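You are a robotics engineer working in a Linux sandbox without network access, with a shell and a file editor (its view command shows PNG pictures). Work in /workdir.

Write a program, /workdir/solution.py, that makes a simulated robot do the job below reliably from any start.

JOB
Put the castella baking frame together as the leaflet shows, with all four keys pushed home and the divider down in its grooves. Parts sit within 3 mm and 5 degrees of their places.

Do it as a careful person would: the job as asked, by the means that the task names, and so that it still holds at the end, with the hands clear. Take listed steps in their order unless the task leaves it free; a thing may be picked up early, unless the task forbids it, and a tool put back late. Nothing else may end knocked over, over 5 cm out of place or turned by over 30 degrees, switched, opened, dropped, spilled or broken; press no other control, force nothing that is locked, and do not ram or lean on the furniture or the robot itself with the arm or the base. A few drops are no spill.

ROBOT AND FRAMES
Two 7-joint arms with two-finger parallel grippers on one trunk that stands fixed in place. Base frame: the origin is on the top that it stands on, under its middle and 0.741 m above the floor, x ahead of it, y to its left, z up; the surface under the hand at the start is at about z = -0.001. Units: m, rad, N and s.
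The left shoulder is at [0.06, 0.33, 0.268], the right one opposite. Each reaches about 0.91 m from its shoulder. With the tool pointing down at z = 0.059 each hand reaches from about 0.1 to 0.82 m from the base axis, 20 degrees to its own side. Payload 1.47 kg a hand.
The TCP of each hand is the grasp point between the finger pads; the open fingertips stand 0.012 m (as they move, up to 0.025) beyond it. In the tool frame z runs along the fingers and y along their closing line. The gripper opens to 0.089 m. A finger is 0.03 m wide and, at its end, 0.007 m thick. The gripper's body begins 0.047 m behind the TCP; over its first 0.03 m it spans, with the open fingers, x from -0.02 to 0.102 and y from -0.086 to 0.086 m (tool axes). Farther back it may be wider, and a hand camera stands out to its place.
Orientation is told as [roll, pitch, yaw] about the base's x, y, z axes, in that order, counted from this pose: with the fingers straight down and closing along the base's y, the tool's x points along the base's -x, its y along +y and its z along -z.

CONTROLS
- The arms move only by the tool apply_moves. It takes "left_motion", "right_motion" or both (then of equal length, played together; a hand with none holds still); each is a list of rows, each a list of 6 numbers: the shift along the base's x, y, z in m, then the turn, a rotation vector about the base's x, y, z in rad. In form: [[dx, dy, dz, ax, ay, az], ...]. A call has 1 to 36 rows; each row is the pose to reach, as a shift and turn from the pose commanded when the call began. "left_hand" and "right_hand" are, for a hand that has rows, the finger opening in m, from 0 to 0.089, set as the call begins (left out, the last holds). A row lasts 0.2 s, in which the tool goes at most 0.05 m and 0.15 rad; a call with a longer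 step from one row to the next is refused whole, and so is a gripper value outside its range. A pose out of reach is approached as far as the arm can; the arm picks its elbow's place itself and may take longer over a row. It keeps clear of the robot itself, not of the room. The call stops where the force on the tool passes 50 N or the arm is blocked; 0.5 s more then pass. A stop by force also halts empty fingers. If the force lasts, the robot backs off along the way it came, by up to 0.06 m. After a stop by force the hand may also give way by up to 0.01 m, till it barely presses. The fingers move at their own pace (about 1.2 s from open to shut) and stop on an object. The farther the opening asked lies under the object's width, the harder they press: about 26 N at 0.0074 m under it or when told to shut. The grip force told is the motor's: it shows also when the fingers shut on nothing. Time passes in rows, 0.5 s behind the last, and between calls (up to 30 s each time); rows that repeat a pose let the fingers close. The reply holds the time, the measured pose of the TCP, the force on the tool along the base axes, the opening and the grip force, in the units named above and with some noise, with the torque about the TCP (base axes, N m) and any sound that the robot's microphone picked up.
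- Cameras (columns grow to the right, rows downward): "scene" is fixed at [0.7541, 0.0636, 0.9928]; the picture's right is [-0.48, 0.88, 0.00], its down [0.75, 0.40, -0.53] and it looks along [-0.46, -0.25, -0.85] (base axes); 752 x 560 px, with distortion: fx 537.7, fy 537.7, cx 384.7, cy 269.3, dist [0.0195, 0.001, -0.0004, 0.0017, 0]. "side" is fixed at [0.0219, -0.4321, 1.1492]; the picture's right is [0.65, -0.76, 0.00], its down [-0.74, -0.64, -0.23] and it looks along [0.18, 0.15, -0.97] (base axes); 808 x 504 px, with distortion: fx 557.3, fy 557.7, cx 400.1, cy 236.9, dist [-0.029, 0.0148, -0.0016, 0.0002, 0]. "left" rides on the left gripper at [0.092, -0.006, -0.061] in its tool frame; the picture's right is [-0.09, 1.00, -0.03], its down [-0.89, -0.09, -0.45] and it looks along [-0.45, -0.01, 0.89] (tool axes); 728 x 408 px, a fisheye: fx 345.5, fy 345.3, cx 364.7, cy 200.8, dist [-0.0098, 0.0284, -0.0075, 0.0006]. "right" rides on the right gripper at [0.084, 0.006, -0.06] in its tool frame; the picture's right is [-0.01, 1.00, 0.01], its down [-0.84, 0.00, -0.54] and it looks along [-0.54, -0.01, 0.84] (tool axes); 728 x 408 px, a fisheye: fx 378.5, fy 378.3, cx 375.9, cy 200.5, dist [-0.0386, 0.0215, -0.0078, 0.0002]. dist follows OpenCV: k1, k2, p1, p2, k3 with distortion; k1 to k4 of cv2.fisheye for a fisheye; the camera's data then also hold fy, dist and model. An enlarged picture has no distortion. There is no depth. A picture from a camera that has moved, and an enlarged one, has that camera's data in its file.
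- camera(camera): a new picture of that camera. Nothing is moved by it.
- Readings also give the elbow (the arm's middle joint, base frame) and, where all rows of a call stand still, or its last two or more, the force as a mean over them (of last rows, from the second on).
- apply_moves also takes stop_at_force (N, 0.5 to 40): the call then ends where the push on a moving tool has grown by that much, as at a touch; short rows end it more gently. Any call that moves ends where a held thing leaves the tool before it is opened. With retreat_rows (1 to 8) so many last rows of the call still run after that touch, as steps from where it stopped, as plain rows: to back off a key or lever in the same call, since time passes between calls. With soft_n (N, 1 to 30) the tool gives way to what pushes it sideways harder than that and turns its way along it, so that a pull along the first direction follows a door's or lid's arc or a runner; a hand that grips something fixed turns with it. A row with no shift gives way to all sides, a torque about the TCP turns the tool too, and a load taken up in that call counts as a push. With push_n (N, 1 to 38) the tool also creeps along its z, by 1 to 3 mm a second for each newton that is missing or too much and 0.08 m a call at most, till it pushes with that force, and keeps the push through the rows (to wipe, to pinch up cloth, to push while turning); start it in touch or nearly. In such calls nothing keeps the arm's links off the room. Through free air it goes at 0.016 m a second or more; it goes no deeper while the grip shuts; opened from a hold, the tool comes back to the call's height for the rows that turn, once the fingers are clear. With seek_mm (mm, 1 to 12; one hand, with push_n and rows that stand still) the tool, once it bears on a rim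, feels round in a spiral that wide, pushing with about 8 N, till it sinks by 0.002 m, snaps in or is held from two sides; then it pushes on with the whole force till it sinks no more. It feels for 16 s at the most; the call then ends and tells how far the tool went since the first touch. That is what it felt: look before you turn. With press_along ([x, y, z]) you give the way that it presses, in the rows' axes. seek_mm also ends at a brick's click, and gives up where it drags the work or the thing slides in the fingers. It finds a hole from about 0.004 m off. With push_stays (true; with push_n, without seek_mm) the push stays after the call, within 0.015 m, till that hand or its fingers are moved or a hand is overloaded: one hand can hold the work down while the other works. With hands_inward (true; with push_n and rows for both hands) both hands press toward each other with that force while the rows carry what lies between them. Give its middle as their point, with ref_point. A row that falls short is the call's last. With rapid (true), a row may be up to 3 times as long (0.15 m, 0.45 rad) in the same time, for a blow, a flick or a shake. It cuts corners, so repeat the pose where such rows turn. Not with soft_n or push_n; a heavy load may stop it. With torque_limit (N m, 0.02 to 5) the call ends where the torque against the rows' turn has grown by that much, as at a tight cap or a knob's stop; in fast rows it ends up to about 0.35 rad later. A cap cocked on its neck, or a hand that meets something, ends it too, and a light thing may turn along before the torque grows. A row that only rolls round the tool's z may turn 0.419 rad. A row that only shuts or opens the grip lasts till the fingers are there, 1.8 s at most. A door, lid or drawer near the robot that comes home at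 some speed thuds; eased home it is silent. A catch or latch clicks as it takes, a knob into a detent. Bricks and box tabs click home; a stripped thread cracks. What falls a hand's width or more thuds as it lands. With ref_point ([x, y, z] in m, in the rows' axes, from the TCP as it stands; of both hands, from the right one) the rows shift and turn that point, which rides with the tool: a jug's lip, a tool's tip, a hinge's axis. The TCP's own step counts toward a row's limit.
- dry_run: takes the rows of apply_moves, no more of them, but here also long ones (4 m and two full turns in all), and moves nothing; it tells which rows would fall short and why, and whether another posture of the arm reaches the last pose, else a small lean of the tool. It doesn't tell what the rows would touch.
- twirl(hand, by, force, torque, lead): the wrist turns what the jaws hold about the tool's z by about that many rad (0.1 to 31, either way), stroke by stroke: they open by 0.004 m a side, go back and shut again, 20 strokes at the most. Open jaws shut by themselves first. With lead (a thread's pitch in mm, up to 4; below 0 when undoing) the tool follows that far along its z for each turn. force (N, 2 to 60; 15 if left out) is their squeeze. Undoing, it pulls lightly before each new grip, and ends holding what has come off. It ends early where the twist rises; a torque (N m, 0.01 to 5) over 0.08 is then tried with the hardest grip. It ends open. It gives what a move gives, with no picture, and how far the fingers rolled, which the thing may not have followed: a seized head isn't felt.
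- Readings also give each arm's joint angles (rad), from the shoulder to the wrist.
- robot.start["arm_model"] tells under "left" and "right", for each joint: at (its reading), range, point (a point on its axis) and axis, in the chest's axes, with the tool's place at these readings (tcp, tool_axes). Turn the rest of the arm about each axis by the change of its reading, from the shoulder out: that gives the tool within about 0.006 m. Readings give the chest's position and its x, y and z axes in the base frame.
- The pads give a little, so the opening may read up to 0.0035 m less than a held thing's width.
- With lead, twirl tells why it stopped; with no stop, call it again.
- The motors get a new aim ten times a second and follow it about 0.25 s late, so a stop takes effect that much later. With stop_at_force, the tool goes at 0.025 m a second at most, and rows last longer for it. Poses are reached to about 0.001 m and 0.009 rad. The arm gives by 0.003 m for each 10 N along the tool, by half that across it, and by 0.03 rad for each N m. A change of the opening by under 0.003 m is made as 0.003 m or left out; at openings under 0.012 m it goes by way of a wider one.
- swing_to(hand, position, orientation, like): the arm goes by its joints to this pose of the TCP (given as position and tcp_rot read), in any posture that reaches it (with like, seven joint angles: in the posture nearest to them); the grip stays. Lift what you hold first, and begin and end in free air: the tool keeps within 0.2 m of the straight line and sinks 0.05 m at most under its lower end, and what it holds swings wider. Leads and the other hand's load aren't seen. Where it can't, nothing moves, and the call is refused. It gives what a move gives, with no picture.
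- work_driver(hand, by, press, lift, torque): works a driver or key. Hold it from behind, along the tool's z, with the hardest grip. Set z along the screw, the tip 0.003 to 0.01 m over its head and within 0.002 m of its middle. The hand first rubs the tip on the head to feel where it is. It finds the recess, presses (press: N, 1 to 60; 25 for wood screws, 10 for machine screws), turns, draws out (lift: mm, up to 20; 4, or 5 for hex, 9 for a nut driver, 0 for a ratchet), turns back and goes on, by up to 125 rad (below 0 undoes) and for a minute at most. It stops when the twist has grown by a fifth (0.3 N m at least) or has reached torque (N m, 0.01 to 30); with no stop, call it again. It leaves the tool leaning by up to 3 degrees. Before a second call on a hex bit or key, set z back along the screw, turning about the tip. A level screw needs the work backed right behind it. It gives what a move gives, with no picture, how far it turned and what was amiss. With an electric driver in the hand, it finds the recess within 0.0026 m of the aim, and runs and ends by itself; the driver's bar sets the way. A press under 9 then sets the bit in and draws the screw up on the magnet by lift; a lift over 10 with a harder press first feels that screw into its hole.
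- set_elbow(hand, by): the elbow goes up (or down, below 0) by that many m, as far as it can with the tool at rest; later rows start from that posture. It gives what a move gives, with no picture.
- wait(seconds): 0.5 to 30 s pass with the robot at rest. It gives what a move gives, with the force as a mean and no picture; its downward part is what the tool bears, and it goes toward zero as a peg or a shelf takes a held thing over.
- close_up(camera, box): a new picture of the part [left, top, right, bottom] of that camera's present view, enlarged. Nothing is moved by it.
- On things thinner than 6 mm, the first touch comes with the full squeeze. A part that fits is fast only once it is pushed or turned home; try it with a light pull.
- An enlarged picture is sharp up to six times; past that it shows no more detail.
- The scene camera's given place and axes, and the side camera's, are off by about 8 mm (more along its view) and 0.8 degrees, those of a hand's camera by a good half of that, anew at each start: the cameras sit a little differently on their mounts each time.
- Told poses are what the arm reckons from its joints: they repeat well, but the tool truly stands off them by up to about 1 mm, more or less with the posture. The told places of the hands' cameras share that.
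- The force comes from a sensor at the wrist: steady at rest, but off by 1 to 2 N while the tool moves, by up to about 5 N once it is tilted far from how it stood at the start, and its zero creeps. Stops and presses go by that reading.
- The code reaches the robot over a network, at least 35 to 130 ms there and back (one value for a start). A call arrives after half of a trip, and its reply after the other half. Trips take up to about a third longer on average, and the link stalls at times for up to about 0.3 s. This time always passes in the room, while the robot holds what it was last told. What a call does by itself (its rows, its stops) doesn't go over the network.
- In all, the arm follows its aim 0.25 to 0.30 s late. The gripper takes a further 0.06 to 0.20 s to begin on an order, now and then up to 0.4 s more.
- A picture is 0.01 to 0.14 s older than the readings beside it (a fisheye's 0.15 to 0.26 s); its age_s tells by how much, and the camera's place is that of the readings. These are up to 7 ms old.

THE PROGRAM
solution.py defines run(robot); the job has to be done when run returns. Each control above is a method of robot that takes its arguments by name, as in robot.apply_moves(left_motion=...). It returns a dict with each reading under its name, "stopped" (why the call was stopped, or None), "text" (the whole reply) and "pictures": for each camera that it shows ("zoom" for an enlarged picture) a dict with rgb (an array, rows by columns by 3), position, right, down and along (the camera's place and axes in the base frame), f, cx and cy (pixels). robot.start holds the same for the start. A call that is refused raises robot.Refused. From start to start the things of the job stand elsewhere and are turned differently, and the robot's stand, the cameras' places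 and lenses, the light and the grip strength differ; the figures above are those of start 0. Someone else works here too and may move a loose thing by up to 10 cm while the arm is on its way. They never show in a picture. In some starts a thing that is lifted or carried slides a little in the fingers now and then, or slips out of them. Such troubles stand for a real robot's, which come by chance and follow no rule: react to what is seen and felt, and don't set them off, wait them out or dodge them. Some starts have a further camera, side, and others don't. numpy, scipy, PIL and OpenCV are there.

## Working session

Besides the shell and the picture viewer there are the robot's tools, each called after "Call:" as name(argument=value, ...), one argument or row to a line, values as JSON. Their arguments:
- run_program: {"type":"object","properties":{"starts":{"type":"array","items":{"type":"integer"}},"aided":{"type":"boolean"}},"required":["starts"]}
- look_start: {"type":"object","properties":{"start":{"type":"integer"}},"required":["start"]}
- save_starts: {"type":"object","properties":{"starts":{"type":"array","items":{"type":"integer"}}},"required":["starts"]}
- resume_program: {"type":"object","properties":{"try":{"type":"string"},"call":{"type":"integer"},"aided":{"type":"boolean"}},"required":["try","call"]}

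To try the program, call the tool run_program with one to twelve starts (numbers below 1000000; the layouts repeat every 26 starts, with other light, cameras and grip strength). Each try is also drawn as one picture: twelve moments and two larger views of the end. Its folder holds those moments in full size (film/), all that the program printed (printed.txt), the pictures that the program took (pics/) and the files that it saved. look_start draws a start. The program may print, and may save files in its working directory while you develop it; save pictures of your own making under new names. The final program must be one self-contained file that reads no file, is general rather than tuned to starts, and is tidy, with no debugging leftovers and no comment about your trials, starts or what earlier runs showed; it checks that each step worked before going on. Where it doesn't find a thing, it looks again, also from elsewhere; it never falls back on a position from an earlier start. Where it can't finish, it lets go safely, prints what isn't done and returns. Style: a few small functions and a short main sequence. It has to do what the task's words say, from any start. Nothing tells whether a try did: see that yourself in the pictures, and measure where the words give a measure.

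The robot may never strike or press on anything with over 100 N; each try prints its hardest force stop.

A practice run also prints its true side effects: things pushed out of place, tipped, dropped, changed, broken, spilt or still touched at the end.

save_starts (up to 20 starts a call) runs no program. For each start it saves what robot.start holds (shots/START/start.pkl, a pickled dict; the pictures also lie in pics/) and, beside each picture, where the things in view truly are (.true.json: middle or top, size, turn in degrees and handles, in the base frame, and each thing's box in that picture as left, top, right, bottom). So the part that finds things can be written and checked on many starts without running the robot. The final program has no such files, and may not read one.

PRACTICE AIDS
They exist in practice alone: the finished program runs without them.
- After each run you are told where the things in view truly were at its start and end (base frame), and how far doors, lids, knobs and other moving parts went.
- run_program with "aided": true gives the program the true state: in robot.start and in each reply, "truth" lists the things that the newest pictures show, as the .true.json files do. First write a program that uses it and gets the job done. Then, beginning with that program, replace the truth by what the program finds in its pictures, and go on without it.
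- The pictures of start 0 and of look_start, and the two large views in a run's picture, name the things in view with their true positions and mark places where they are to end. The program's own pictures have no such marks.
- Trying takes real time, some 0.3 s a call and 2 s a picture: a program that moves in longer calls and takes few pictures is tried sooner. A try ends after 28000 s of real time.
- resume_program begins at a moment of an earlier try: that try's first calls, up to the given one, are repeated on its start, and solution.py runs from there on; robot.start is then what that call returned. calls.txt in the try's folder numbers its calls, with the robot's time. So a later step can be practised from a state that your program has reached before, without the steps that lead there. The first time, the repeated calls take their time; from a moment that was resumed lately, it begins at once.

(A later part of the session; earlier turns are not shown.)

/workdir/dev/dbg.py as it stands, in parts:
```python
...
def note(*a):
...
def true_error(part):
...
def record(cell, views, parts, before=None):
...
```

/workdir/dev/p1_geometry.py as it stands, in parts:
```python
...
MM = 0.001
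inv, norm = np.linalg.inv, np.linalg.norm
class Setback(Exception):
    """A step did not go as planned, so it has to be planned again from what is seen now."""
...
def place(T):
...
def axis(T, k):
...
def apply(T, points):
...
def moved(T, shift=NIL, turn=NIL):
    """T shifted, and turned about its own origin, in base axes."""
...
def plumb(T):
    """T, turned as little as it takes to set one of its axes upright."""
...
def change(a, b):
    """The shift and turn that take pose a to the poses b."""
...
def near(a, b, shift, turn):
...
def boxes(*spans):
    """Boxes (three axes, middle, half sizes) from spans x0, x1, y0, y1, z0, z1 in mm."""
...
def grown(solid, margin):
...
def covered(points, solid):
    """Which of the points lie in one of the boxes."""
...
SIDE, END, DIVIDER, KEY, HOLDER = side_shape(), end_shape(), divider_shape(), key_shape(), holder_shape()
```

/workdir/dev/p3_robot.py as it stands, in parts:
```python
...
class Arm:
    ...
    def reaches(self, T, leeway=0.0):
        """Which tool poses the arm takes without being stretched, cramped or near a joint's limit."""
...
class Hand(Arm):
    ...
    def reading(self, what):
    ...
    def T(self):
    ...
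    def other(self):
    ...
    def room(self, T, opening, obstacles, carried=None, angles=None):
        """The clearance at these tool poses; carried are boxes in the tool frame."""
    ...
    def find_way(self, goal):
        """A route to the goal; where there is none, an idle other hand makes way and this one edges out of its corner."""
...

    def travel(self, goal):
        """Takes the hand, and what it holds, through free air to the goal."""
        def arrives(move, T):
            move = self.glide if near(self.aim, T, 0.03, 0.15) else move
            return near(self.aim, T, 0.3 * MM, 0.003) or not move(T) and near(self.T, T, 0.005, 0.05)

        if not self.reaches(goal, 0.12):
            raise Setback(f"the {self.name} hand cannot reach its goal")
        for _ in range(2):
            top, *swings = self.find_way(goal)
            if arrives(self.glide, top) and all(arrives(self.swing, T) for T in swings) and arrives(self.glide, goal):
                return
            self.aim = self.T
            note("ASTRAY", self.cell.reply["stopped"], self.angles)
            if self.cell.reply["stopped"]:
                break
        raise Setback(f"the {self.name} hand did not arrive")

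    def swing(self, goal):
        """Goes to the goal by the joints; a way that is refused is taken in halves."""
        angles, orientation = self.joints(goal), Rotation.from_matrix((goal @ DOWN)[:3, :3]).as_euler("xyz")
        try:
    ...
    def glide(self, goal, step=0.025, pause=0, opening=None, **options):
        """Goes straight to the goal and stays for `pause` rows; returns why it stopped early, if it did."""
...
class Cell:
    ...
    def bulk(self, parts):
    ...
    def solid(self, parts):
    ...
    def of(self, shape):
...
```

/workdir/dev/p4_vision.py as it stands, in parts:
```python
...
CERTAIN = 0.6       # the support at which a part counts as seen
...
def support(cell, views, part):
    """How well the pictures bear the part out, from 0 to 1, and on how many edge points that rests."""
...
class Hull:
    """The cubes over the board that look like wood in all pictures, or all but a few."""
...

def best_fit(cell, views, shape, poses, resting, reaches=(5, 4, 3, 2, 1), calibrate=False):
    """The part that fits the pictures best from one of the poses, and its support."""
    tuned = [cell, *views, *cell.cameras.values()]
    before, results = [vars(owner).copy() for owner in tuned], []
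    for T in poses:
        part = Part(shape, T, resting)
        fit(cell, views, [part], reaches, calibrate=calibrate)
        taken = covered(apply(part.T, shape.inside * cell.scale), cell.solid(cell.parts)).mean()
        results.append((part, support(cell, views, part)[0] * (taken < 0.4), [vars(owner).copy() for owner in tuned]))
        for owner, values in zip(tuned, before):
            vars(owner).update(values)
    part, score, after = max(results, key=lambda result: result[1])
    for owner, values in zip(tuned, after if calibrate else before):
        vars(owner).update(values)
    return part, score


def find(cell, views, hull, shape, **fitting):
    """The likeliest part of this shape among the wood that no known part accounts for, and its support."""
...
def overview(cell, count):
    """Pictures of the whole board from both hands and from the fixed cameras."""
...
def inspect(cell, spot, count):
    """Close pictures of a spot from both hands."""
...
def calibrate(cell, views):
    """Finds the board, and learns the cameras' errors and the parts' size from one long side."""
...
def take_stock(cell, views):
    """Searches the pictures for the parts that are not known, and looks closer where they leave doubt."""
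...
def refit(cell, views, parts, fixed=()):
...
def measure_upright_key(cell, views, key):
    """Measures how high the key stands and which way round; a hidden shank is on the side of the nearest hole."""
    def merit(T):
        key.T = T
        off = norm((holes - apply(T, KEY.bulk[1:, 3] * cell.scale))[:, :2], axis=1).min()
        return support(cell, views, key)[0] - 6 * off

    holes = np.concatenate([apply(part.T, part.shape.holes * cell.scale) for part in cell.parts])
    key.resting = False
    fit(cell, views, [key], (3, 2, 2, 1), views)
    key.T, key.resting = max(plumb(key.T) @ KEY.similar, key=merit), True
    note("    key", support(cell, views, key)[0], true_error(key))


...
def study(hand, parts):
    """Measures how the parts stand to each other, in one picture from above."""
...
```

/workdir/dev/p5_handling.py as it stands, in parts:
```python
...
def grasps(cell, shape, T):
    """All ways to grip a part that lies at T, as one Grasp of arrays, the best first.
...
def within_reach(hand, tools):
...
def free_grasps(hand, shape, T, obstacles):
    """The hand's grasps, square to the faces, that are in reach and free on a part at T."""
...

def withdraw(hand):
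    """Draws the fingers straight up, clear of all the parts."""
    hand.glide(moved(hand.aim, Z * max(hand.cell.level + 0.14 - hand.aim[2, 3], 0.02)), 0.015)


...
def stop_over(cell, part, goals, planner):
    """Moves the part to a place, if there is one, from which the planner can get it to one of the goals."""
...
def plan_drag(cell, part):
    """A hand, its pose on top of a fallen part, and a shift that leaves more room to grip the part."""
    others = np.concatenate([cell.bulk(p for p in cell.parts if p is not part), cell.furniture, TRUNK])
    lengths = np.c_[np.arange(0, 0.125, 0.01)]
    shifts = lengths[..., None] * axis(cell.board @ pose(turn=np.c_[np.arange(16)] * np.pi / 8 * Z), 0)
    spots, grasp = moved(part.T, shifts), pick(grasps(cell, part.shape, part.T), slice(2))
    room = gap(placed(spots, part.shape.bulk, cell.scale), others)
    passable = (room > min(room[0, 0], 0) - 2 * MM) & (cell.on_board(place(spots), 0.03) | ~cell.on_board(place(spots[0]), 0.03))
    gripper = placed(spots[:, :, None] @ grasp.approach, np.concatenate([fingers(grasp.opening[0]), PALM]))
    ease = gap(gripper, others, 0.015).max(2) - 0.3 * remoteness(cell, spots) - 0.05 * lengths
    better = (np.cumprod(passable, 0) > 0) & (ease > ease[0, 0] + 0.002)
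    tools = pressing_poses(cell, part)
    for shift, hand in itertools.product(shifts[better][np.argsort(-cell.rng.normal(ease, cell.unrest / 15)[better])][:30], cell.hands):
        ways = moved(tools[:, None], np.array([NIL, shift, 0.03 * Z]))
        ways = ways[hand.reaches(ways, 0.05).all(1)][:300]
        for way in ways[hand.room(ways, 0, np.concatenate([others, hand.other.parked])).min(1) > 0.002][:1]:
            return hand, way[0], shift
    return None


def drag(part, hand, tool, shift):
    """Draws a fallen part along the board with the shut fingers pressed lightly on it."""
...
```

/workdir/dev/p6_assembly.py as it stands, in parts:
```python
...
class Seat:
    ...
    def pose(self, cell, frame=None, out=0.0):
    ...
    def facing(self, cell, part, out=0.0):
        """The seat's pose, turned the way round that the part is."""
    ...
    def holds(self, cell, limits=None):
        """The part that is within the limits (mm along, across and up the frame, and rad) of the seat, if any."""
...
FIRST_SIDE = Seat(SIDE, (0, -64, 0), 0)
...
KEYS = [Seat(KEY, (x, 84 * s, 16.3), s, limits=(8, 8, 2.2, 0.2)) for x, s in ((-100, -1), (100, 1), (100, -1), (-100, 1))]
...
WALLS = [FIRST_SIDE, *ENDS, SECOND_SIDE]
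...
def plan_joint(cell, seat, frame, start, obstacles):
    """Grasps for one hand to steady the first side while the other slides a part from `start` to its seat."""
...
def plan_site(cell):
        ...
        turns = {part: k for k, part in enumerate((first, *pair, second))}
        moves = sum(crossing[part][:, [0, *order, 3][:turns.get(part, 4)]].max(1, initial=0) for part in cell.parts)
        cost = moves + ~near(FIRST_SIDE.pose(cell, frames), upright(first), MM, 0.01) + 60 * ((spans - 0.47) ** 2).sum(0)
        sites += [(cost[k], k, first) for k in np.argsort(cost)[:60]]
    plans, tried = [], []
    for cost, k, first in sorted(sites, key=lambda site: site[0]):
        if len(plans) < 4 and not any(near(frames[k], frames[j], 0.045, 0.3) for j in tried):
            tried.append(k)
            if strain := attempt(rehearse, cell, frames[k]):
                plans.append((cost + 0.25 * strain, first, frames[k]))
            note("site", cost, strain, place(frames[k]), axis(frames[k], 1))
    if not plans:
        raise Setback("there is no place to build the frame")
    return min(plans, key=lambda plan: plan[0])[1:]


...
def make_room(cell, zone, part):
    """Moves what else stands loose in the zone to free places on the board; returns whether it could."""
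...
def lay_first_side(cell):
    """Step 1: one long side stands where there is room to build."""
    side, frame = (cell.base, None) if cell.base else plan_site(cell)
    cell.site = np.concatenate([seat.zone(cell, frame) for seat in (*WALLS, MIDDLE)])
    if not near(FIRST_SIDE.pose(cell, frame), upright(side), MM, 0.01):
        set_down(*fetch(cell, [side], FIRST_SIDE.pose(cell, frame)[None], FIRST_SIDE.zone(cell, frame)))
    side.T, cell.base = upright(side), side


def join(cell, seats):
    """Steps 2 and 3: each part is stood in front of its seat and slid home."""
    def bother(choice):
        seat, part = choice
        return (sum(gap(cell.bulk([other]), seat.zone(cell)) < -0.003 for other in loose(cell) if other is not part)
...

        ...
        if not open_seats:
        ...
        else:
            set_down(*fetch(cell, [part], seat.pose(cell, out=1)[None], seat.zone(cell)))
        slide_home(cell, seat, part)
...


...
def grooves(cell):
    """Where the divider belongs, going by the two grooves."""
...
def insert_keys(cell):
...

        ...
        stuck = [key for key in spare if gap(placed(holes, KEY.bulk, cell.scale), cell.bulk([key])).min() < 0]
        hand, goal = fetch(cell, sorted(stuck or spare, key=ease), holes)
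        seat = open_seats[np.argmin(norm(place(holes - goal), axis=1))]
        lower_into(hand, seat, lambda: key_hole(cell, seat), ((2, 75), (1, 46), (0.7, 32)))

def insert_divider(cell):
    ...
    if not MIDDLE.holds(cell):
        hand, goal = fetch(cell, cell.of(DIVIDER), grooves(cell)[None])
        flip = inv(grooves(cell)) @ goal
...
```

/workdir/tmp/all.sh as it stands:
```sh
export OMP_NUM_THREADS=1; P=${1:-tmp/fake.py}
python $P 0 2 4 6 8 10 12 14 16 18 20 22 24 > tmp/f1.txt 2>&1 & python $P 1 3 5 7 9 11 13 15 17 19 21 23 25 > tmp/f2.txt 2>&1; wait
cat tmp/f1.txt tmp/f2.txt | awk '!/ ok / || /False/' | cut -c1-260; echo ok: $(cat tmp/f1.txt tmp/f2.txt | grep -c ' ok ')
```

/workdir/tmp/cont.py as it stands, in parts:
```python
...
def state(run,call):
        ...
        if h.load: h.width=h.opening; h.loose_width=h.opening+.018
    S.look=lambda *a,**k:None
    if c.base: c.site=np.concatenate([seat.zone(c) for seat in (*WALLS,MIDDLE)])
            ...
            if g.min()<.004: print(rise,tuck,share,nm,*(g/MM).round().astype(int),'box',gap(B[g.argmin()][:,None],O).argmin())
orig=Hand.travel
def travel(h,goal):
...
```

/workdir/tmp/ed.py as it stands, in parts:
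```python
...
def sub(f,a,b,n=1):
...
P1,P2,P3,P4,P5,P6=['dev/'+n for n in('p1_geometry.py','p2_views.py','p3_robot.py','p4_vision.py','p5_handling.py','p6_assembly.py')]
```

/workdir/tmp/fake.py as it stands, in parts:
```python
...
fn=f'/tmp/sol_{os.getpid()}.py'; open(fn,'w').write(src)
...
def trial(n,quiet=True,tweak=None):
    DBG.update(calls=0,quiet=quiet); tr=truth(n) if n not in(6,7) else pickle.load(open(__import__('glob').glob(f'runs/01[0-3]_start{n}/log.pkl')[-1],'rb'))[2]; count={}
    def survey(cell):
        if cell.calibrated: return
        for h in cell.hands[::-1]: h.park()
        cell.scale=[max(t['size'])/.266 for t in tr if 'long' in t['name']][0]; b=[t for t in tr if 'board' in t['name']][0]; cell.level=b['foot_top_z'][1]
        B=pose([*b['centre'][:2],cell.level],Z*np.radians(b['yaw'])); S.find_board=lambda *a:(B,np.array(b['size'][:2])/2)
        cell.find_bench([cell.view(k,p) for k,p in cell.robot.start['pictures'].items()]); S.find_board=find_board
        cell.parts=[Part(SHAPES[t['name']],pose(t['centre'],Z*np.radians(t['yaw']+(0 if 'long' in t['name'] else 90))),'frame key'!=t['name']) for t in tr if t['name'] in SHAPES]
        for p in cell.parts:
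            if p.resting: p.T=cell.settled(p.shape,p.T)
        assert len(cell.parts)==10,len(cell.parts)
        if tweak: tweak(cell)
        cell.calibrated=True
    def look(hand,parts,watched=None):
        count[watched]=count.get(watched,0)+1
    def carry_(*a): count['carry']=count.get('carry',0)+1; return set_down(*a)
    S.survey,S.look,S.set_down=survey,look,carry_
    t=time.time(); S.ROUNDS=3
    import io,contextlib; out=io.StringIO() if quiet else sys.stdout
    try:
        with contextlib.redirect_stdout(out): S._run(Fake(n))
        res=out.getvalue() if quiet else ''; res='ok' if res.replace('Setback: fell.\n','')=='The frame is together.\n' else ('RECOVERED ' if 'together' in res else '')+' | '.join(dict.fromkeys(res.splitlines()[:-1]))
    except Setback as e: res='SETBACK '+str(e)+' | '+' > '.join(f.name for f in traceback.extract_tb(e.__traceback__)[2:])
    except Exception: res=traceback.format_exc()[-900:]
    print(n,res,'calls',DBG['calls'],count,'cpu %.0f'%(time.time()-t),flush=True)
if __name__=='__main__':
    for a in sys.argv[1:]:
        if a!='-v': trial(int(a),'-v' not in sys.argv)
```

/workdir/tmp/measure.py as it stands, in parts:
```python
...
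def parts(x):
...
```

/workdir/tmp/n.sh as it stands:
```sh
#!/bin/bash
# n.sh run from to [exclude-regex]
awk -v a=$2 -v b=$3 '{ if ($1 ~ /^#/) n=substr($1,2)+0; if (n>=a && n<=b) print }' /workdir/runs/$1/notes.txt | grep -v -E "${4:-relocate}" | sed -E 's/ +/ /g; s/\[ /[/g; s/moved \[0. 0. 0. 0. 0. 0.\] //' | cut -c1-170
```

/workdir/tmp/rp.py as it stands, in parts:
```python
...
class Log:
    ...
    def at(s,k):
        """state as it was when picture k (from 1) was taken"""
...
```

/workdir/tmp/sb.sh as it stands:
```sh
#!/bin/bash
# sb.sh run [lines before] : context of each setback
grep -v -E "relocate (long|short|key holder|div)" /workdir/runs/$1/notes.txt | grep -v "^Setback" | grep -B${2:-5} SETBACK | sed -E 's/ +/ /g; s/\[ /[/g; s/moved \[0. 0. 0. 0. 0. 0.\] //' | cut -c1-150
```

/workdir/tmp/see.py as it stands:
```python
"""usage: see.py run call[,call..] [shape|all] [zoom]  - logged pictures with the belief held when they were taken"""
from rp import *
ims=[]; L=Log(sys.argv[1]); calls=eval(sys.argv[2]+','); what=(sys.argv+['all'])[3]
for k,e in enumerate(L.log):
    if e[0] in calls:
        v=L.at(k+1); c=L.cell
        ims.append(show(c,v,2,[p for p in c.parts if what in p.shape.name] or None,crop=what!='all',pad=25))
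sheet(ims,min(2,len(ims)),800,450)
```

Call:
resume_program(
  try="024_start8",
  call=296,
  aided=true,
)

```text
start 8: the program ran to its end; ended at 564 s after 7 calls; force stops 0; side effects: castella key is still touched; picture: runs/025_start8/film.png
truly, at the start (base frame, m): long frame side middle [0.505, -0.176, 0.041], turned 171.0 degrees; short frame end middle [0.361, -0.087, 0.041], turned -21.0 degrees; long frame side middle [0.883, -0.167, 0.041], turned -167.0 degrees; loaf divider middle [0.291, -0.074, 0.041], turned 173.0 degrees; frame key middle [0.187, -0.155, 0.056], turned -24.0 degrees; frame key middle [0.201, -0.1, 0.056], turned -13.0 degrees; short frame end middle [0.598, -0.097, 0.041], turned 85.0 degrees; frame key middle [0.194, -0.04, 0.056], turned -14.0 degrees; frame key middle [0.209, 0.022, 0.056], turned -10.0 degrees; leaflet middle [0.519, -0.361, 0.124], turned 173.0 degrees; key holder middle [0.185, -0.074, 0.029], turned -14.0 degrees; green prep board middle [0.555, -0.083, -0.002], turned 173.0 degrees; bag sealer power button middle [0.443, -0.754, 0.132], slid to -0.0 (shut 0.0, open 0.004); open biscuit bag middle [0.191, -0.69, 0.113], turned -128.0 degrees
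truly, at the end (base frame, m): long frame side middle [0.49, 0.052, 0.041], turned 172.0 degrees; short frame end middle [0.376, -0.001, 0.041], turned 172.0 degrees; long frame side middle [0.47, -0.083, 0.042], turned -8.0 degrees; loaf divider middle [0.292, -0.076, 0.041], turned 172.0 degrees; frame key middle [0.599, 0.06, 0.147], turned -6.0 degrees; frame key middle [0.389, 0.088, 0.058], turned -8.0 degrees; short frame end middle [0.584, -0.03, 0.042], turned 172.0 degrees; frame key middle [0.363, -0.089, 0.058], turned 171.0 degrees; frame key middle [0.598, 0.058, 0.057], turned -8.0 degrees; green prep board middle [0.555, -0.083, -0.002], turned 173.0 degrees; leaflet middle [0.519, -0.361, 0.124], turned 173.0 degrees; open biscuit bag middle [0.191, -0.69, 0.113], turned -128.0 degrees; bag sealer power button middle [0.443, -0.754, 0.132], slid to -0.0 (shut 0.0, open 0.004)
truly, parts that move: bag sealer power button slides from 0 (shut) to 4 (open) mm: -0 at the start, -0 to -0 on the way, -0 at the end
[ 0.33 -0.44  0.37] [-0.39 -0.63 -0.01  2.2  -0.    1.57  0.01]
left goal [ 188.9 -155.2  223.4] [ 1.31  0.11  0.    1.92 -0.    1.11  2.53] is [ 188.9 -154.4  222.8] [ 1.28  0.11  0.04  1.92 -0.01  1.11  2.53] [-0.2 -0.3 -0.4] t: 557.4
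left goal [597.84  60.65 223.4 ] [ 0.47  0.46  0.    1.44 -0.    1.24  1.94] is [596.9  59.  223.5] [ 0.48  0.46 -0.01  1.44 -0.    1.25  1.94] [0.2 0.1 0. ] t: 560.0
left goal [597.84  60.65 184.26] [ 0.47  0.48  0.    1.52 -0.    1.14  1.94] is [599.4  59.3 195.1] [ 0.48  0.48 -0.01  1.5  -0.    1.17  1.94] [-1.5  1.3 14.7] t: 561.1
left goal [599.4   59.3  199.26] [ 0.47  0.47  0.    1.49 -0.01  1.17  1.94] is [599.   59.1 195.2] [ 0.48  0.48 -0.01  1.49 -0.    1.17  1.94] [-0.8  0.9 10. ] t: 562.0
left goal [597.84  60.65 199.26] [ 0.47  0.47  0.    1.49 -0.    1.18  1.94] is [597.7  59.9 195.3] [ 0.47  0.47 -0.01  1.51  0.    1.16  1.94] [-0.4  0.5  9.4] t: 562.9
left goal [597.84  60.65 184.26] [ 0.47  0.48  0.    1.52 -0.    1.14  1.94] is [598.8  60.2 190.4] [ 0.47  0.47 -0.01  1.51  0.    1.15  1.94] [-1.7  2.3 21.5] t: 563.8
calls 306 pictures 1 real 633 cpu 1
```

```bash
cd /workdir; cat > tmp/t1.py <<'E'
from rp import *
L=Log('024_start8')
for k,e in enumerate(L.log):
    if 200<e[0]<300:
        L.at(k+1); c=L.cell
        if not c.base: continue
        out=[]
        for s in KEYS:
            p=min(c.of(KEY),key=lambda p:norm(place(p.T)-place(s.pose(c))))
            w=change(s.facing(c,p),p.T)
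            if norm(w[:3])<.03: out.append((bool(s.holds(c)),(np.r_[w[:3]@c.base.T[:3,:3],w[3:]]/MM).round(1).tolist()))
        print(e[0],*out)
E
python tmp/t1.py; bash tmp/n.sh 024_start8 200 262 'relocate|long side|short end' | cut -c1-150
```

```text
203 (True, [0.3, -0.0, 0.0, 0.0, 0.0, 0.0])
204 (True, [0.3, -0.0, 0.0, 0.0, 0.0, 0.0])
207 (True, [0.6, 0.0, 0.0, 0.0, 0.0, 0.0])
215 (True, [0.6, 0.0, 0.0, 0.0, 0.0, 0.0])
216 (True, [0.6, 0.0, 0.0, 0.0, 0.0, 0.0])
223 (True, [0.9, 0.8, 0.0, 0.0, 0.0, -0.0]) (True, [-0.2, 0.8, 0.0, 0.0, 0.0, 0.0])
224 (True, [0.9, 0.8, 0.0, 0.0, 0.0, -0.0]) (True, [-0.2, 0.8, 0.0, 0.0, 0.0, 0.0])
227 (True, [0.5, -0.3, 0.0, 0.0, 0.0, -0.1]) (True, [-0.5, 0.4, 0.0, 0.0, 0.0, 0.0])
229 (True, [0.5, -0.3, 0.0, 0.0, 0.0, -0.1]) (True, [-0.5, 0.4, 0.0, 0.0, 0.0, 0.0])
231 (True, [0.5, -0.3, 0.0, 0.0, 0.0, -0.1]) (True, [-0.5, 0.4, 0.0, 0.0, 0.0, 0.0])
233 (True, [0.5, -0.3, 0.0, 0.0, 0.0, -0.1]) (True, [-0.5, 0.4, 0.0, 0.0, 0.0, 0.0])
235 (True, [0.5, -0.3, 0.0, 0.0, 0.0, -0.1]) (True, [-0.5, 0.4, 0.0, 0.0, 0.0, 0.0])
240 (True, [0.5, -0.3, 0.0, 0.0, 0.0, -0.1]) (True, [-0.5, 0.4, 0.0, 0.0, 0.0, 0.0])
242 (True, [0.5, -0.3, 0.0, 0.0, 0.0, -0.1]) (True, [-0.5, 0.4, 0.0, 0.0, 0.0, 0.0])
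244 (True, [0.5, -0.3, 0.0, 0.0, 0.0, -0.1]) (True, [-0.5, 0.4, 0.0, 0.0, 0.0, 0.0])
246 (True, [0.5, -0.3, 0.0, 0.0, 0.0, -0.1]) (True, [-0.5, 0.4, 0.0, 0.0, 0.0, 0.0])
249 (True, [0.5, -0.3, 0.0, 0.0, 0.0, -0.1]) (True, [-0.5, 0.4, 0.0, 0.0, 0.0, 0.0])
250 (True, [0.5, -0.3, 0.0, 0.0, 0.0, -0.1]) (True, [-0.5, 0.4, 0.0, 0.0, 0.0, 0.0])
255 (True, [0.1, 0.6, 0.5, 0.0, -0.0, 13.7])
264 (True, [0.1, 0.6, 0.5, 0.0, -0.0, 13.7])
268 (True, [0.1, 0.6, 0.5, 0.0, -0.0, 13.7])
283 (True, [0.1, 0.6, 0.5, 0.0, -0.0, 13.7])
284 (True, [0.1, 0.6, 0.5, 0.0, -0.0, 13.7])
291 (True, [-0.2, 0.6, 0.5, 0.0, -0.0, 16.4]) (True, [0.3, 0.0, 0.0, 0.0, 0.0, 0.0])
292 (True, [-0.2, 0.6, 0.5, 0.0, -0.0, 16.4]) (True, [0.3, 0.0, 0.0, 0.0, 0.0, 0.0])
296 (True, [-0.3, 0.6, 0.5, 0.0, -0.0, 11.7]) (True, [-0.1, -0.0, 0.0, 0.0, 0.0, 0.0])
#200 pushed [0.93 0.05 0.6 -1.56 -1.64 -1.61] [-1.1 1.9 5.8]
#204 look left 2 pic 45 view [-0.4 0.04 -0.07 -0.21 -0.01 -0.18]
#204 key moved [-0.7 0.7 -0.6 21.7 25.9 -29.2] sup 0.91/95 err [-1.2 0.4 -0.7 -1.7 0. ]
#204 seated [-0.52 0.87 -0.62 21.74 25.93 -27.99]
#204 lift key left 1.7 0.0327 [0. 0. 0.05] [0. 0. -1.]
#207 look left 1 pic 46 view [0. 0. 0. 0. 0. 0.]
#207 key moved [0.6 -0.6 0. -0. 0. 5.3] sup 0.77/59 err [-0.1 -0.9 0.5 -0.7 0. ]
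#210 grip key 0.0147 0.0147 [0.2 -0.1 -0.2]
#216 look left 2 pic 48 view [0.06 0.29 -0.09 0.1 -0.15 -0.22]
#216 key moved [-0.1 -1.2 -0.2 2.7 3.6 -2. ] sup 0.77/176 err [-0.1 0.9 0.9 -0.3 0. ]
#216 aim True [0.84 2.26 0.18 -2.66 -3.65 2.1 ]
#220 pushed [0.02 -0.78 0.56 2.39 1.66 -6.14] [-1. 1. 7.]
#224 look left 2 pic 50 view [-0.01 -0.24 0.07 -0.21 0.23 0.11]
#224 key moved [-1. -0.7 0.1 6.3 4.8 -16.8] sup 0.86/125 err [-1. 0. -0. -1. 0.]
#224 seated [-0.72 -0.16 0.06 6.33 4.77 -16.8 ]
#224 lift key left 1.7 0.0327 [0. 0. 0.05] [0. 0. -1.]
#227 look left 1 pic 51 view [0. 0. 0. 0. 0. 0.]
#227 key moved [-13.3 4.2 0. 0. -0. -3.7] sup 0.58/77 err [2. 58.6 -0.6 10.4 2. ]
#227 SETBACK insert_keys fetch lift take_up take look
Setback: a key is not where it was.
#250 look left 10 pic 61 view [0.01 0.02 0.05 0. -0.12 -0.15]
#250 key holder sup 0.81/355 err None
#250 divider sup 0.81/486 err [0.1 0.6 -0.3 0.2 0. ]
#250 key sup 0.56/197 err [0.6 -0.4 -0.1 1.1 0. ]
#250 key sup 0.71/320 err [0.5 -0. 0.2 -1.1 2. ]
#250 key sup 0.69/294 err [-0.2 0.3 -0.1 0.7 0. ]
#250 key sup 0.69/330 err [0.3 -0.1 -0.6 -0.9 2. ]
#250 found key [0.25 -0.04 0.01] [0. -1. 0.] 0.762
#250 key 0.7 [-0. -0.1 0. -1. 2. ]
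#250 key 0.716 [-0.3 0.7 0.4 0.7 0. ]
#250 key 0.682 [-0.2 -0.2 -0.1 -1.4 2. ]
#250 hand over [0.68 -0.04 0.08] [0. 0.01 0.05] [0. -0.3 -0.96]
#250 lift key right 7.92 0.0656 [0. -0.03 0.02] [0.52 0.85 0. ]
#255 look right 1 pic 62 view [0. 0. 0. 0. 0. 0.]
#255 key moved [0.8 -0.4 0. -0. -0. -5.1] sup 0.73/92 err [0.5 -0.5 0.3 33.3 90. ]
#258 grip key 0.0467 0.0476 [-0.2 0. 0.4]
#260 REFUSED right [1.18 -0.24 0.1 2.46 -0.6 1.08 2.03] [0.23 0.6 0. 1.56 1.15 0.88 -0.11] [0.26 -0.02 0.19] [0.7 -0.05 0.19]
```

```bash
cd /workdir; grep -E "drag|STOP|divider (moved|sup)|found div|SETBACK" runs/024_start8/notes.txt | awk '{n=substr($1,2)+0; if(n>335 && n<560) print}' | sed -E 's/ +/ /g' | cut -c1-140; echo; bash tmp/sb.sh 024_start12 4 | tail -42
```

```text
#343 divider moved [ 8.3 0.9 -2.4 -96.8 -379.9 4.5] sup 0.52/94 err [ 4.1 2.7 10.6 -0. 82. ]
#343 SETBACK join make_room lift drag study look
#365 divider moved [0. 0. 0. 0. 0. 0.] sup 0.69/268 err [-1.2 0.1 1.1 0.2 82. ]
#365 drag divider left [-0. -0.03 0. ] [-0. -0. -1.]
#370 STOP apply_moves stopped in row 10 (left hand): the force on the tool changed by as much as was asked; the commanded pose now lies on t
#375 divider moved [ -1.1 -1.4 -2.4 11.9 -28.3 17.1] sup 0.45/94 err [-1.1 -5.8 0.7 1.2 86. ]
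#375 SETBACK join make_room lift drag study look
#397 divider moved [0. 0. 0. 0. 0. 0.] sup 0.64/236 err [ 0.5 -1.2 -3.2 0.1 86. ]
#397 found divider [ 0.23 -0.1 0.01] [0.01 0.99 0.13] 0.711
#397 drag divider left [-0. -0.02 0. ] [-0. -0. -1.]
#402 STOP apply_moves stopped in row 9 (left hand): the force on the tool changed by as much as was asked; the commanded pose now lies on th
#407 divider moved [ -0.6 3. 7.6 146.3 37.8 22.6] sup 0.78/106 err [ 0.2 1.2 8.1 1.7 86. ]
#454 SETBACK insert_divider fetch
#477 divider moved [0. 0. 0. 0. 0. 0.] sup 0.66/253 err [ 0.6 -0.2 2.7 0. 85. ]
#477 found divider [ 0.23 -0.12 0.01] [0.01 1. 0.08] 0.654
#477 SETBACK insert_divider fetch
#500 divider moved [0. 0. 0. 0. 0. 0.] sup 0.66/272 err [ 0.2 -0.6 0.4 0.4 85. ]
#500 found divider [ 0.23 -0.12 0.01] [ 0.01 -0.99 -0.12] 0.661
#500 SETBACK insert_divider fetch
#523 divider moved [0. 0. 0. 0. 0. 0.] sup 0.64/313 err [-0.1 -0.2 0.2 0.4 85. ]
#523 found divider [ 0.22 -0.12 0.01] [0.01 1. 0.08] 0.662
#523 drag divider left [ 0. -0.01 0. ] [-0. -0. -1.]
#528 STOP apply_moves stopped in row 9 (left hand): the force on the tool changed by as much as was asked; the commanded pose now lies on th
#533 divider moved [ -1.1 3. 11.6 37.2 -50.4 42.5] sup 0.73/95 err [ 0.4 0.4 11.2 2.7 86. ]
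#533 SETBACK insert_divider fetch
#555 divider moved [0. 0. 0. 0. 0. 0.] sup 0.62/254 err [-0.6 0.1 -1.1 2.4 86. ]
#555 found divider [ 0.23 -0.13 0.01] [-0.01 -0.99 -0.11] 0.657

--
#150 short end moved [-0.2 -0. 0.1 -1.4 2.1 -0.9] sup 1.00/126 err [-0.5 -0.5 0.5 3.8 85. ]
#153 grip short end 0.0659 0.0656 [0.3 0. 1.4]
#156 STOP apply_moves stopped in row 5 (right hand): the held thing left the tool; the commanded pose is now the measured one
#156 SOUND heard: thud
#156 SETBACK join fetch lift hand_over travel arrives glide take_reply check_load
--
#380 hand over [0.4 0. 0.12] [0.02 0. 0.03] [0. 0. -1.]
#380 lift divider left 5.63 0.0836 [-0.04 0.02 0. ] [0. -1. 0.]
#383 look left 1 pic 88 view [0. 0. 0. 0. 0. 0.]
#383 divider moved [2.6 -8.4 3.3 -219.5 -69.9 30.3] sup 0.68/75 err [2.5 -3.9 10.3 -26.2 90. ]
#383 SETBACK insert_divider fetch lift lift hand_over take_up take
--
#406 lift divider right 5.67 0.0836 [0.04 -0.02 0. ] [0. 1. 0.]
#410 look right 1 pic 99 view [0. 0. 0. 0. 0. 0.]
#410 divider moved [-0.2 1. 0. 0. 0. 2.2] sup 0.98/83 err [0.3 0.6 0.7 -27.5 90. ]
#412 STOP apply_moves stopped in row 1 (right hand): the force on the tool changed by as much as was asked; the commanded pose now lies on the row's l
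#412 SETBACK insert_divider fetch lift hand_over take_up take
--
#437 lift divider right 5.58 0.0836 [0.04 -0.02 0. ] [0. 1. 0.]
#440 look right 1 pic 110 view [0. 0. 0. 0. 0. 0.]
#440 divider moved [-0.4 1.1 0. -0. 0. 1.5] sup 0.98/121 err [0.1 1.1 0.7 -27.5 90. ]
#442 STOP apply_moves stopped in row 1 (right hand): the force on the tool changed by as much as was asked; the commanded pose now lies on the row's l
#442 SETBACK insert_divider fetch lift hand_over take_up take
--
#467 lift divider right 5.58 0.0836 [0.04 -0.02 0. ] [0. 1. 0.]
#470 look right 1 pic 121 view [0. 0. 0. 0. 0. 0.]
#470 divider moved [-0.1 1.5 0. -0. 0. 1.7] sup 0.98/121 err [0.2 1.1 0.7 -27.5 90. ]
#472 STOP apply_moves stopped in row 1 (right hand): the force on the tool changed by as much as was asked; the commanded pose now lies on the row's l
#472 SETBACK insert_divider fetch lift hand_over take_up take
--
#499 lift divider left 5.67 0.0836 [0.04 -0.02 0. ] [0. 1. 0.]
#503 look left 1 pic 132 view [0. 0. 0. 0. 0. 0.]
#503 divider moved [0.6 0.6 0. 0. 0. 4.3] sup 0.99/87 err [0.6 0.5 0.7 -27.5 90. ]
#505 STOP apply_moves stopped in row 1 (left hand): the force on the tool changed by as much as was asked; the commanded pose now lies on the row's li
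#505 SETBACK insert_divider fetch lift hand_over take_up take
--
#529 lift divider right 5.77 0.0836 [0.04 -0.02 0. ] [0. 1. 0.]
#532 look right 1 pic 143 view [0. 0. 0. 0. 0. 0.]
#532 divider moved [-0.3 1.5 0. -0. 0. 0.1] sup 0.98/121 err [0. 1.6 0.7 -27.7 90. ]
#534 STOP apply_moves stopped in row 1 (right hand): the force on the tool changed by as much as was asked; the commanded pose now lies on the row's l
#534 SETBACK insert_divider fetch lift hand_over take_up take
```

```bash
cd /workdir; bash tmp/n.sh 024_start12 534 575 'relocate|long side|short end|key' | cut -c1-150; grep -m1 "#412 STOP" runs/024_start12/notes.txt; python tmp/see.py 024_start12 410,503
```

```text
#534 STOP apply_moves stopped in row 1 (right hand): the force on the tool changed by as much as was asked; the commanded pose now lies on the row's l
#534 SETBACK insert_divider fetch lift hand_over take_up take
Setback: the fingers met something beside the divider.
#560 look left 10 pic 153 view [-0.06 0.01 0.09 0.05 0.32 0.29]
#560 divider sup 0.77/646 err [0.2 0. 0.7 -27.5 90. ]
#560 hand over [0.69 0.1 0.08] [-0.02 0. 0.03] [0. 0. -1.]
#560 lift divider right 5.73 0.0836 [0.04 -0.02 0. ] [0. 1. 0.]
#563 look right 1 pic 154 view [0. 0. 0. 0. 0. 0.]
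#563 divider moved [0.5 0.6 0. -0. 0. -1.4] sup 0.98/121 err [0.7 0.7 0.7 -27.6 90. ]
#566 grip divider 0.0664 0.0656 [-0.4 -0.8 4.5]
#570 look right 1 pic 155 view [0. 0. 0. 0. 0. 0.]
#570 divider moved [1.8 -1.1 0.6 1.9 6.2 11.9] sup 0.82/89 err [1.7 -1.8 2.7 0.5 45. ]
#573 look left 1 pic 156 view [0. 0. 0. 0. 0. 0.]
#573 divider moved [-3.2 5.1 -1.2 13.7 -10.1 7.2] sup 0.75/100 err [-0.4 3.1 1.5 0.9 45. ]
#412 STOP apply_moves stopped in row 1 (right hand): the force on the tool changed by as much as was asked; the commanded pose now lies on the row's line, as far along as the tool got
```

View /workdir/tmp/a.jpg

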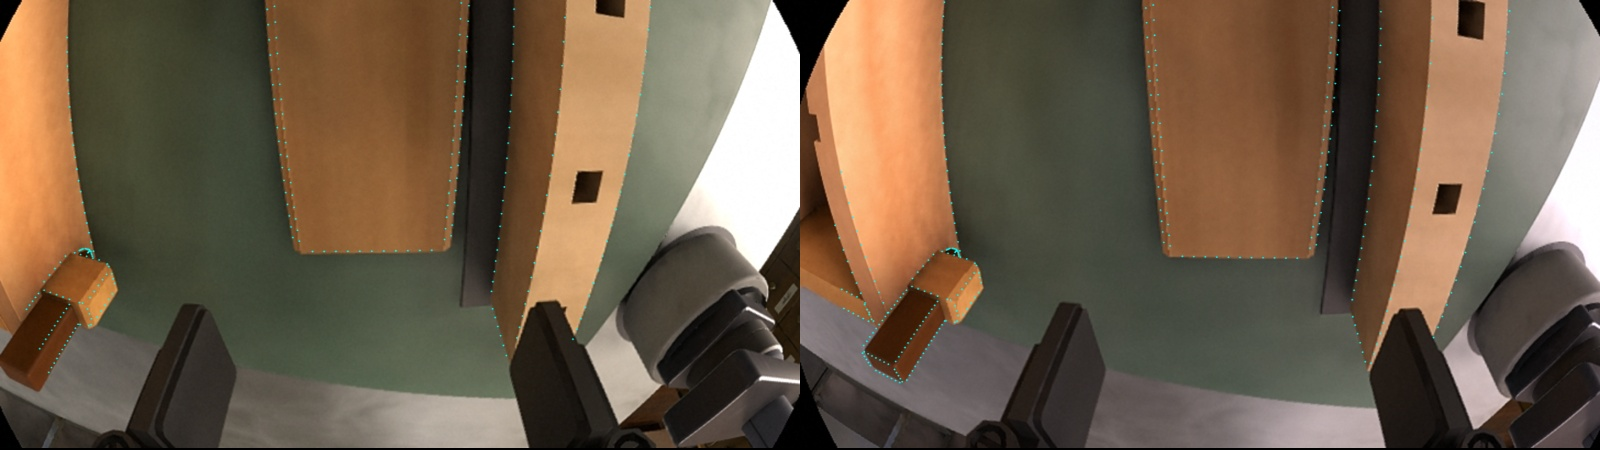

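```bash
cd /workdir; cp -r dev /tmp/dev_bak_$(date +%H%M); cat > tmp/e.py <<'E'
from ed import *
fn(P3,'Hand.travel','''
    def travel(self, goal):
        """Takes the hand, and what it holds, through free air to the goal."""
        def arrives(move, T, **options):
            move = self.glide if near(self.aim, T, 0.03, 0.15) else move
            return near(self.aim, T, 0.3 * MM, 0.003) or not move(T, **options) and near(self.T, T, 0.005, 0.05)

        if not self.reaches(goal, 0.12):
            raise Setback(f"the {self.name} hand cannot reach its goal")
        for _ in range(2):
            top, *swings = self.find_way(goal)
            if (arrives(self.glide, top) and all(arrives(self.swing, T) for T in swings)
                    and arrives(self.glide, goal, stop_at_force=7)):
                return
            self.aim = self.T
            note("ASTRAY", self.cell.reply["stopped"], self.angles, self.reading("ft_force"))
            if self.cell.reply["stopped"] or norm(self.reading("ft_force")) > 9:
                self.glide(moved(self.aim, 0.04 * Z), stop_at_force=10)
                break
        raise Setback(f"the {self.name} hand did not arrive")
''')
sub(P4,'''        taken = covered(apply(part.T, shape.inside * cell.scale), cell.solid(cell.parts)).mean()
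        results.append((part, support(cell, views, part)[0] * (taken < 0.4), [vars(owner).copy() for owner in tuned]))
''','''        results.append((part, support(cell, views, part)[0] * distinct(cell, part), [vars(owner).copy() for owner in tuned]))
''')
sub(P4,'''def best_fit(''','''def distinct(cell, part):
    """Whether the part takes up room of its own, and not that of a known part."""
    return covered(apply(part.T, part.shape.inside * cell.scale), cell.solid(cell.parts)).mean() < 0.4


def best_fit(''')
fn(P4,'survey','''
def survey(cell):
    """Finds out where every part is. Those that were askew or are not clearly seen again are searched for anew."""
    views = overview(cell, 4 if cell.calibrated else 5)
    if cell.calibrated:
        refit(cell, views, cell.parts)
        record(cell, views, cell.parts)
        scores, cell.parts = {part: support(cell, views, part)[0] for part in cell.parts}, []
        for part in sorted(scores, key=scores.get, reverse=True):
            if scores[part] > CERTAIN + 0.08 and near(part.T, plumb(part.T), MM, 0.002) and distinct(cell, part):
                cell.parts.append(part)
        take_stock(cell, views)
    else:
        calibrate(cell, views)
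    for part in cell.parts:
        if part.shape is KEY and part.T[2, 2] > 0.99:
            measure_upright_key(cell, views, part)
        part.resting = True


def find_again(cell, part):
    """Searches close pictures for a part that has been pushed about."""
    views = inspect(cell, place(part.T), 2)
    cell.parts.remove(part)
    found, score = find(cell, views, Hull(cell, views, 3), part.shape)
    note("again", part.shape.name, change(part.T, found.T) / MM, score, true_error(found))
    cell.parts.append(part)
    if score < CERTAIN:
        raise Setback(f"a {part.shape.name} is not where it was")
    part.T = found.T
''')
sub(P4,'''    key.T, key.resting = max(plumb(key.T) @ KEY.similar, key=merit), True''','''    key.T = max(plumb(key.T) @ KEY.similar, key=merit)''')
sub(P5,'''    withdraw(hand)
    study(hand, [part])
''','''    withdraw(hand)
    find_again(hand.cell, part)
''')
sub(P5,'''    lengths = np.c_[np.arange(0, 0.125, 0.01)]
    shifts = lengths[..., None] * axis(cell.board @ pose(turn=np.c_[np.arange(16)] * np.pi / 8 * Z), 0)
''','''    lengths = np.c_[np.arange(0, 0.21, 0.01)]
    shifts = lengths[..., None] * axis(pose(turn=np.c_[np.arange(64)] * np.pi / 32 * Z), 0)
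''')
fn(P5,'lift','''
def cramped(cell, part):
    """Whether the fingers could only just get around the part, or not at all."""
    others = grown(cell.bulk(p for p in cell.parts if p is not part), 0.003)
    return not any(len(free_grasps(hand, part.shape, part.T, others).cost) for hand in cell.hands)


def lift(cell, part, goals, drags=2):
    """Gets the part into a grip that suits one of the goals, if it can; returns the hand and that goal."""
    alike = (goals[:, None] @ part.shape.alike).reshape(-1, 4, 4)
    way_out = functools.cache(lambda: drags and abs(part.T[2, 2]) < 0.95 and plan_drag(cell, part))
    if not (part.fallen and cramped(cell, part) and way_out()):
        for planner, action in ((plan_carry, take_up), (plan_hand_over, hand_over)):
            plan = planner(cell, part, part.T, alike)
            if not plan and (action is hand_over if part.fallen else part.shape is not KEY):
                stop_over(cell, part, alike, planner)
                plan = planner(cell, part, part.T, alike)
            if plan:
                return action(part, *plan)
    if not way_out():
        return None
    drag(part, *way_out())
    return lift(cell, part, goals, drags - 1)
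''')
fn(P6,'rehearse','''
def pairings(cell, keys, holes):
    """The best ways to share the holes out among the keys, and how many keys then have to change hands."""
    approaches, served = grasps(cell, KEY, holes[0]).approach, False
    for hand in cell.hands:
        takes, puts = (within_reach(hand, np.array(poses)[:, None] @ approaches) for poses in ([key.T for key in keys], holes))
        puts[puts] = hand.room((holes[:, None] @ approaches)[puts], 0.04, hand.other.parked) > 0.01
        served |= (takes | np.c_[[key.fallen for key in keys]]) @ puts.T
    orders = np.array(list(itertools.permutations(range(len(holes)))))
    misses = (~served[np.arange(len(keys)), orders]).sum(1)
    return orders[misses == misses.min()], misses.min()


def rehearse(cell, frame):
    """How awkward it would be to build the frame at this pose."""
    fixed = cell.bulk(cell.of(HOLDER) + cell.of(KEY))
    joints = [plan_joint(cell, seat, frame, seat.pose(cell, frame, 1), fixed)[0] for seat in WALLS[1:]]
    orders, misses = pairings(cell, cell.of(KEY), np.array([seat.pose(cell, frame) for seat in KEYS]))
    return sum(joints) + 30 * misses + 30 / len(orders)
''')
fn(P6,'fetch','''
def fetch(cell, goals, zone=boxes()):
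    """Clears the zone and lifts the first part that can be had for one of its goals, if need be after making room around it."""
    for margin, part in itertools.product((0, 0.07), goals):
        if margin:
            make_room(cell, grown(cell.bulk([part]), margin), part)
        if (make_room(cell, zone, part) or make_room(cell, zone, None)) and (held := lift(cell, part, goals[part])):
            return held
    raise Setback(f"there is no way to get the {part.shape.name} to its place")
''')
sub(P6,'fetch(cell, [side], FIRST_SIDE.pose(cell, frame)[None], ','fetch(cell, {side: FIRST_SIDE.pose(cell, frame)[None]}, ')
sub(P6,'fetch(cell, [part], seat.pose(cell, out=1)[None], ','fetch(cell, {part: seat.pose(cell, out=1)[None]}, ')
sub(P6,'fetch(cell, cell.of(DIVIDER), grooves(cell)[None])','fetch(cell, {cell.of(DIVIDER)[0]: grooves(cell)[None]})')
sub(P6,'''        hand, goal = fetch(cell, sorted(stuck or spare, key=ease), holes)
''','''        options = dict(zip(spare, pairings(cell, spare, holes)[0].T))
        hand, goal = fetch(cell, {key: holes[np.unique(options[key])] for key in sorted(stuck or spare, key=ease)})
''')
E
PYTHONPATH=$PYTHONPATH:tmp python tmp/e.py; cat tmp/drop.py; sed -i 's/S.survey,S.look,S.set_down=survey,look,carry_/S.survey,S.look,S.set_down=survey,look,carry_; S.find_again=lambda *a:count.update(drag=count.get("drag",0)+1)/' tmp/fake.py; sed -i 's/S.look=lambda \*a,\*\*k:None/S.look=S.find_again=lambda *a,**k:None/' tmp/cont.py; time bash tmp/all.sh
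```

```text
"""fake runs in which one part topples where it is lifted"""
from fake import *
import fake
def topple(cell,part,rng):
    others=np.concatenate([cell.bulk(p for p in cell.parts if p is not part),cell.furniture,TRUNK,*(h.column for h in cell.hands)])
    for r in np.linspace(.04,.15,400):
        if part.shape is KEY:
            T=pose(place(part.T)+rng.uniform(-r,r,3),Z*rng.uniform(0,6.3))@LYING[rng.choice([0,1,0,1,3])]
            if T[2,0]<-.5: T=T@pose(turn=np.pi*Z)
        else:
            s=rng.choice([-1,1]); T=moved(part.T@pose(-s*.044*Y,s*X*np.pi/2),rng.uniform(-1,1,3)*(r-.03),Z*rng.normal(0,r*3))
        T=cell.settled(part.shape,T)
        if gap(placed(T,part.shape.bulk,cell.scale),others)>0 and cell.on_board(place(T)[None],-.01 if part.shape is KEY else .01)[0]: return T
    return part.T
def go(n,shape,seed,quiet=True):
    rng=np.random.default_rng(seed+100*n); st=dict(k=rng.integers(4 if shape is KEY else 2 if shape is not DIVIDER else 1))
    def take_up_(part,*a):
        if part.shape is shape:
            st['k']-=1
            if st['k']==-1:
                part.T=topple(DBG['cell'],part,rng); os.makedirs('/tmp/fell',exist_ok=True); pickle.dump((state_of(DBG['cell']),DBG['cell'].site,DBG['cell'].parts.index(part)),open(f'/tmp/fell/{shape.name[0]}_{seed}_{n}.pkl','wb')); raise Setback('fell')
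        return take_up(part,*a)
    S.take_up=take_up_; print(shape.name,seed,end=' '); trial(n,quiet)
if __name__=='__main__':
    shapes=eval(os.environ.get('SH','KEY')+',')
    for a in sys.argv[1:]:
        for sh in shapes:
            if a!='-v': go(int(a),sh,int(os.environ.get('SEED',0)),'-v' not in sys.argv)
ok: 26
real	2m30.030s
user	4m40.280s
sys	0m8.763s
```

```bash
cd /workdir; time SH=KEY,DIVIDER SEED=1 bash tmp/all.sh tmp/drop.py; grep -c drag tmp/f1.txt tmp/f2.txt
```

```text
key 1 10 Setback: fell. | Setback: the left hand has no clear way. calls 170 {None: 23, 'carry': 4, True: 6} cpu 17
key 1 22 Setback: fell. | Setback: the left hand has no clear way. calls 176 {None: 23, 'carry': 4, True: 6} cpu 14
divider 1 24 Setback: fell. | Setback: there is no way to get the divider to its place. calls 186 {None: 24, 'carry': 4, True: 8} cpu 32
key 1 13 Setback: fell. | Setback: the right hand has no clear way. calls 131 {None: 20, 'carry': 4, 'drag': 1} cpu 14
key 1 17 Setback: fell. | Setback: the left hand has no clear way. calls 174 {None: 23, 'carry': 4, True: 6} cpu 13
ok: 47
tmp/f1.txt:5
tmp/f2.txt:8
real	7m7.725s
user	13m7.500s
sys	0m23.404s
```

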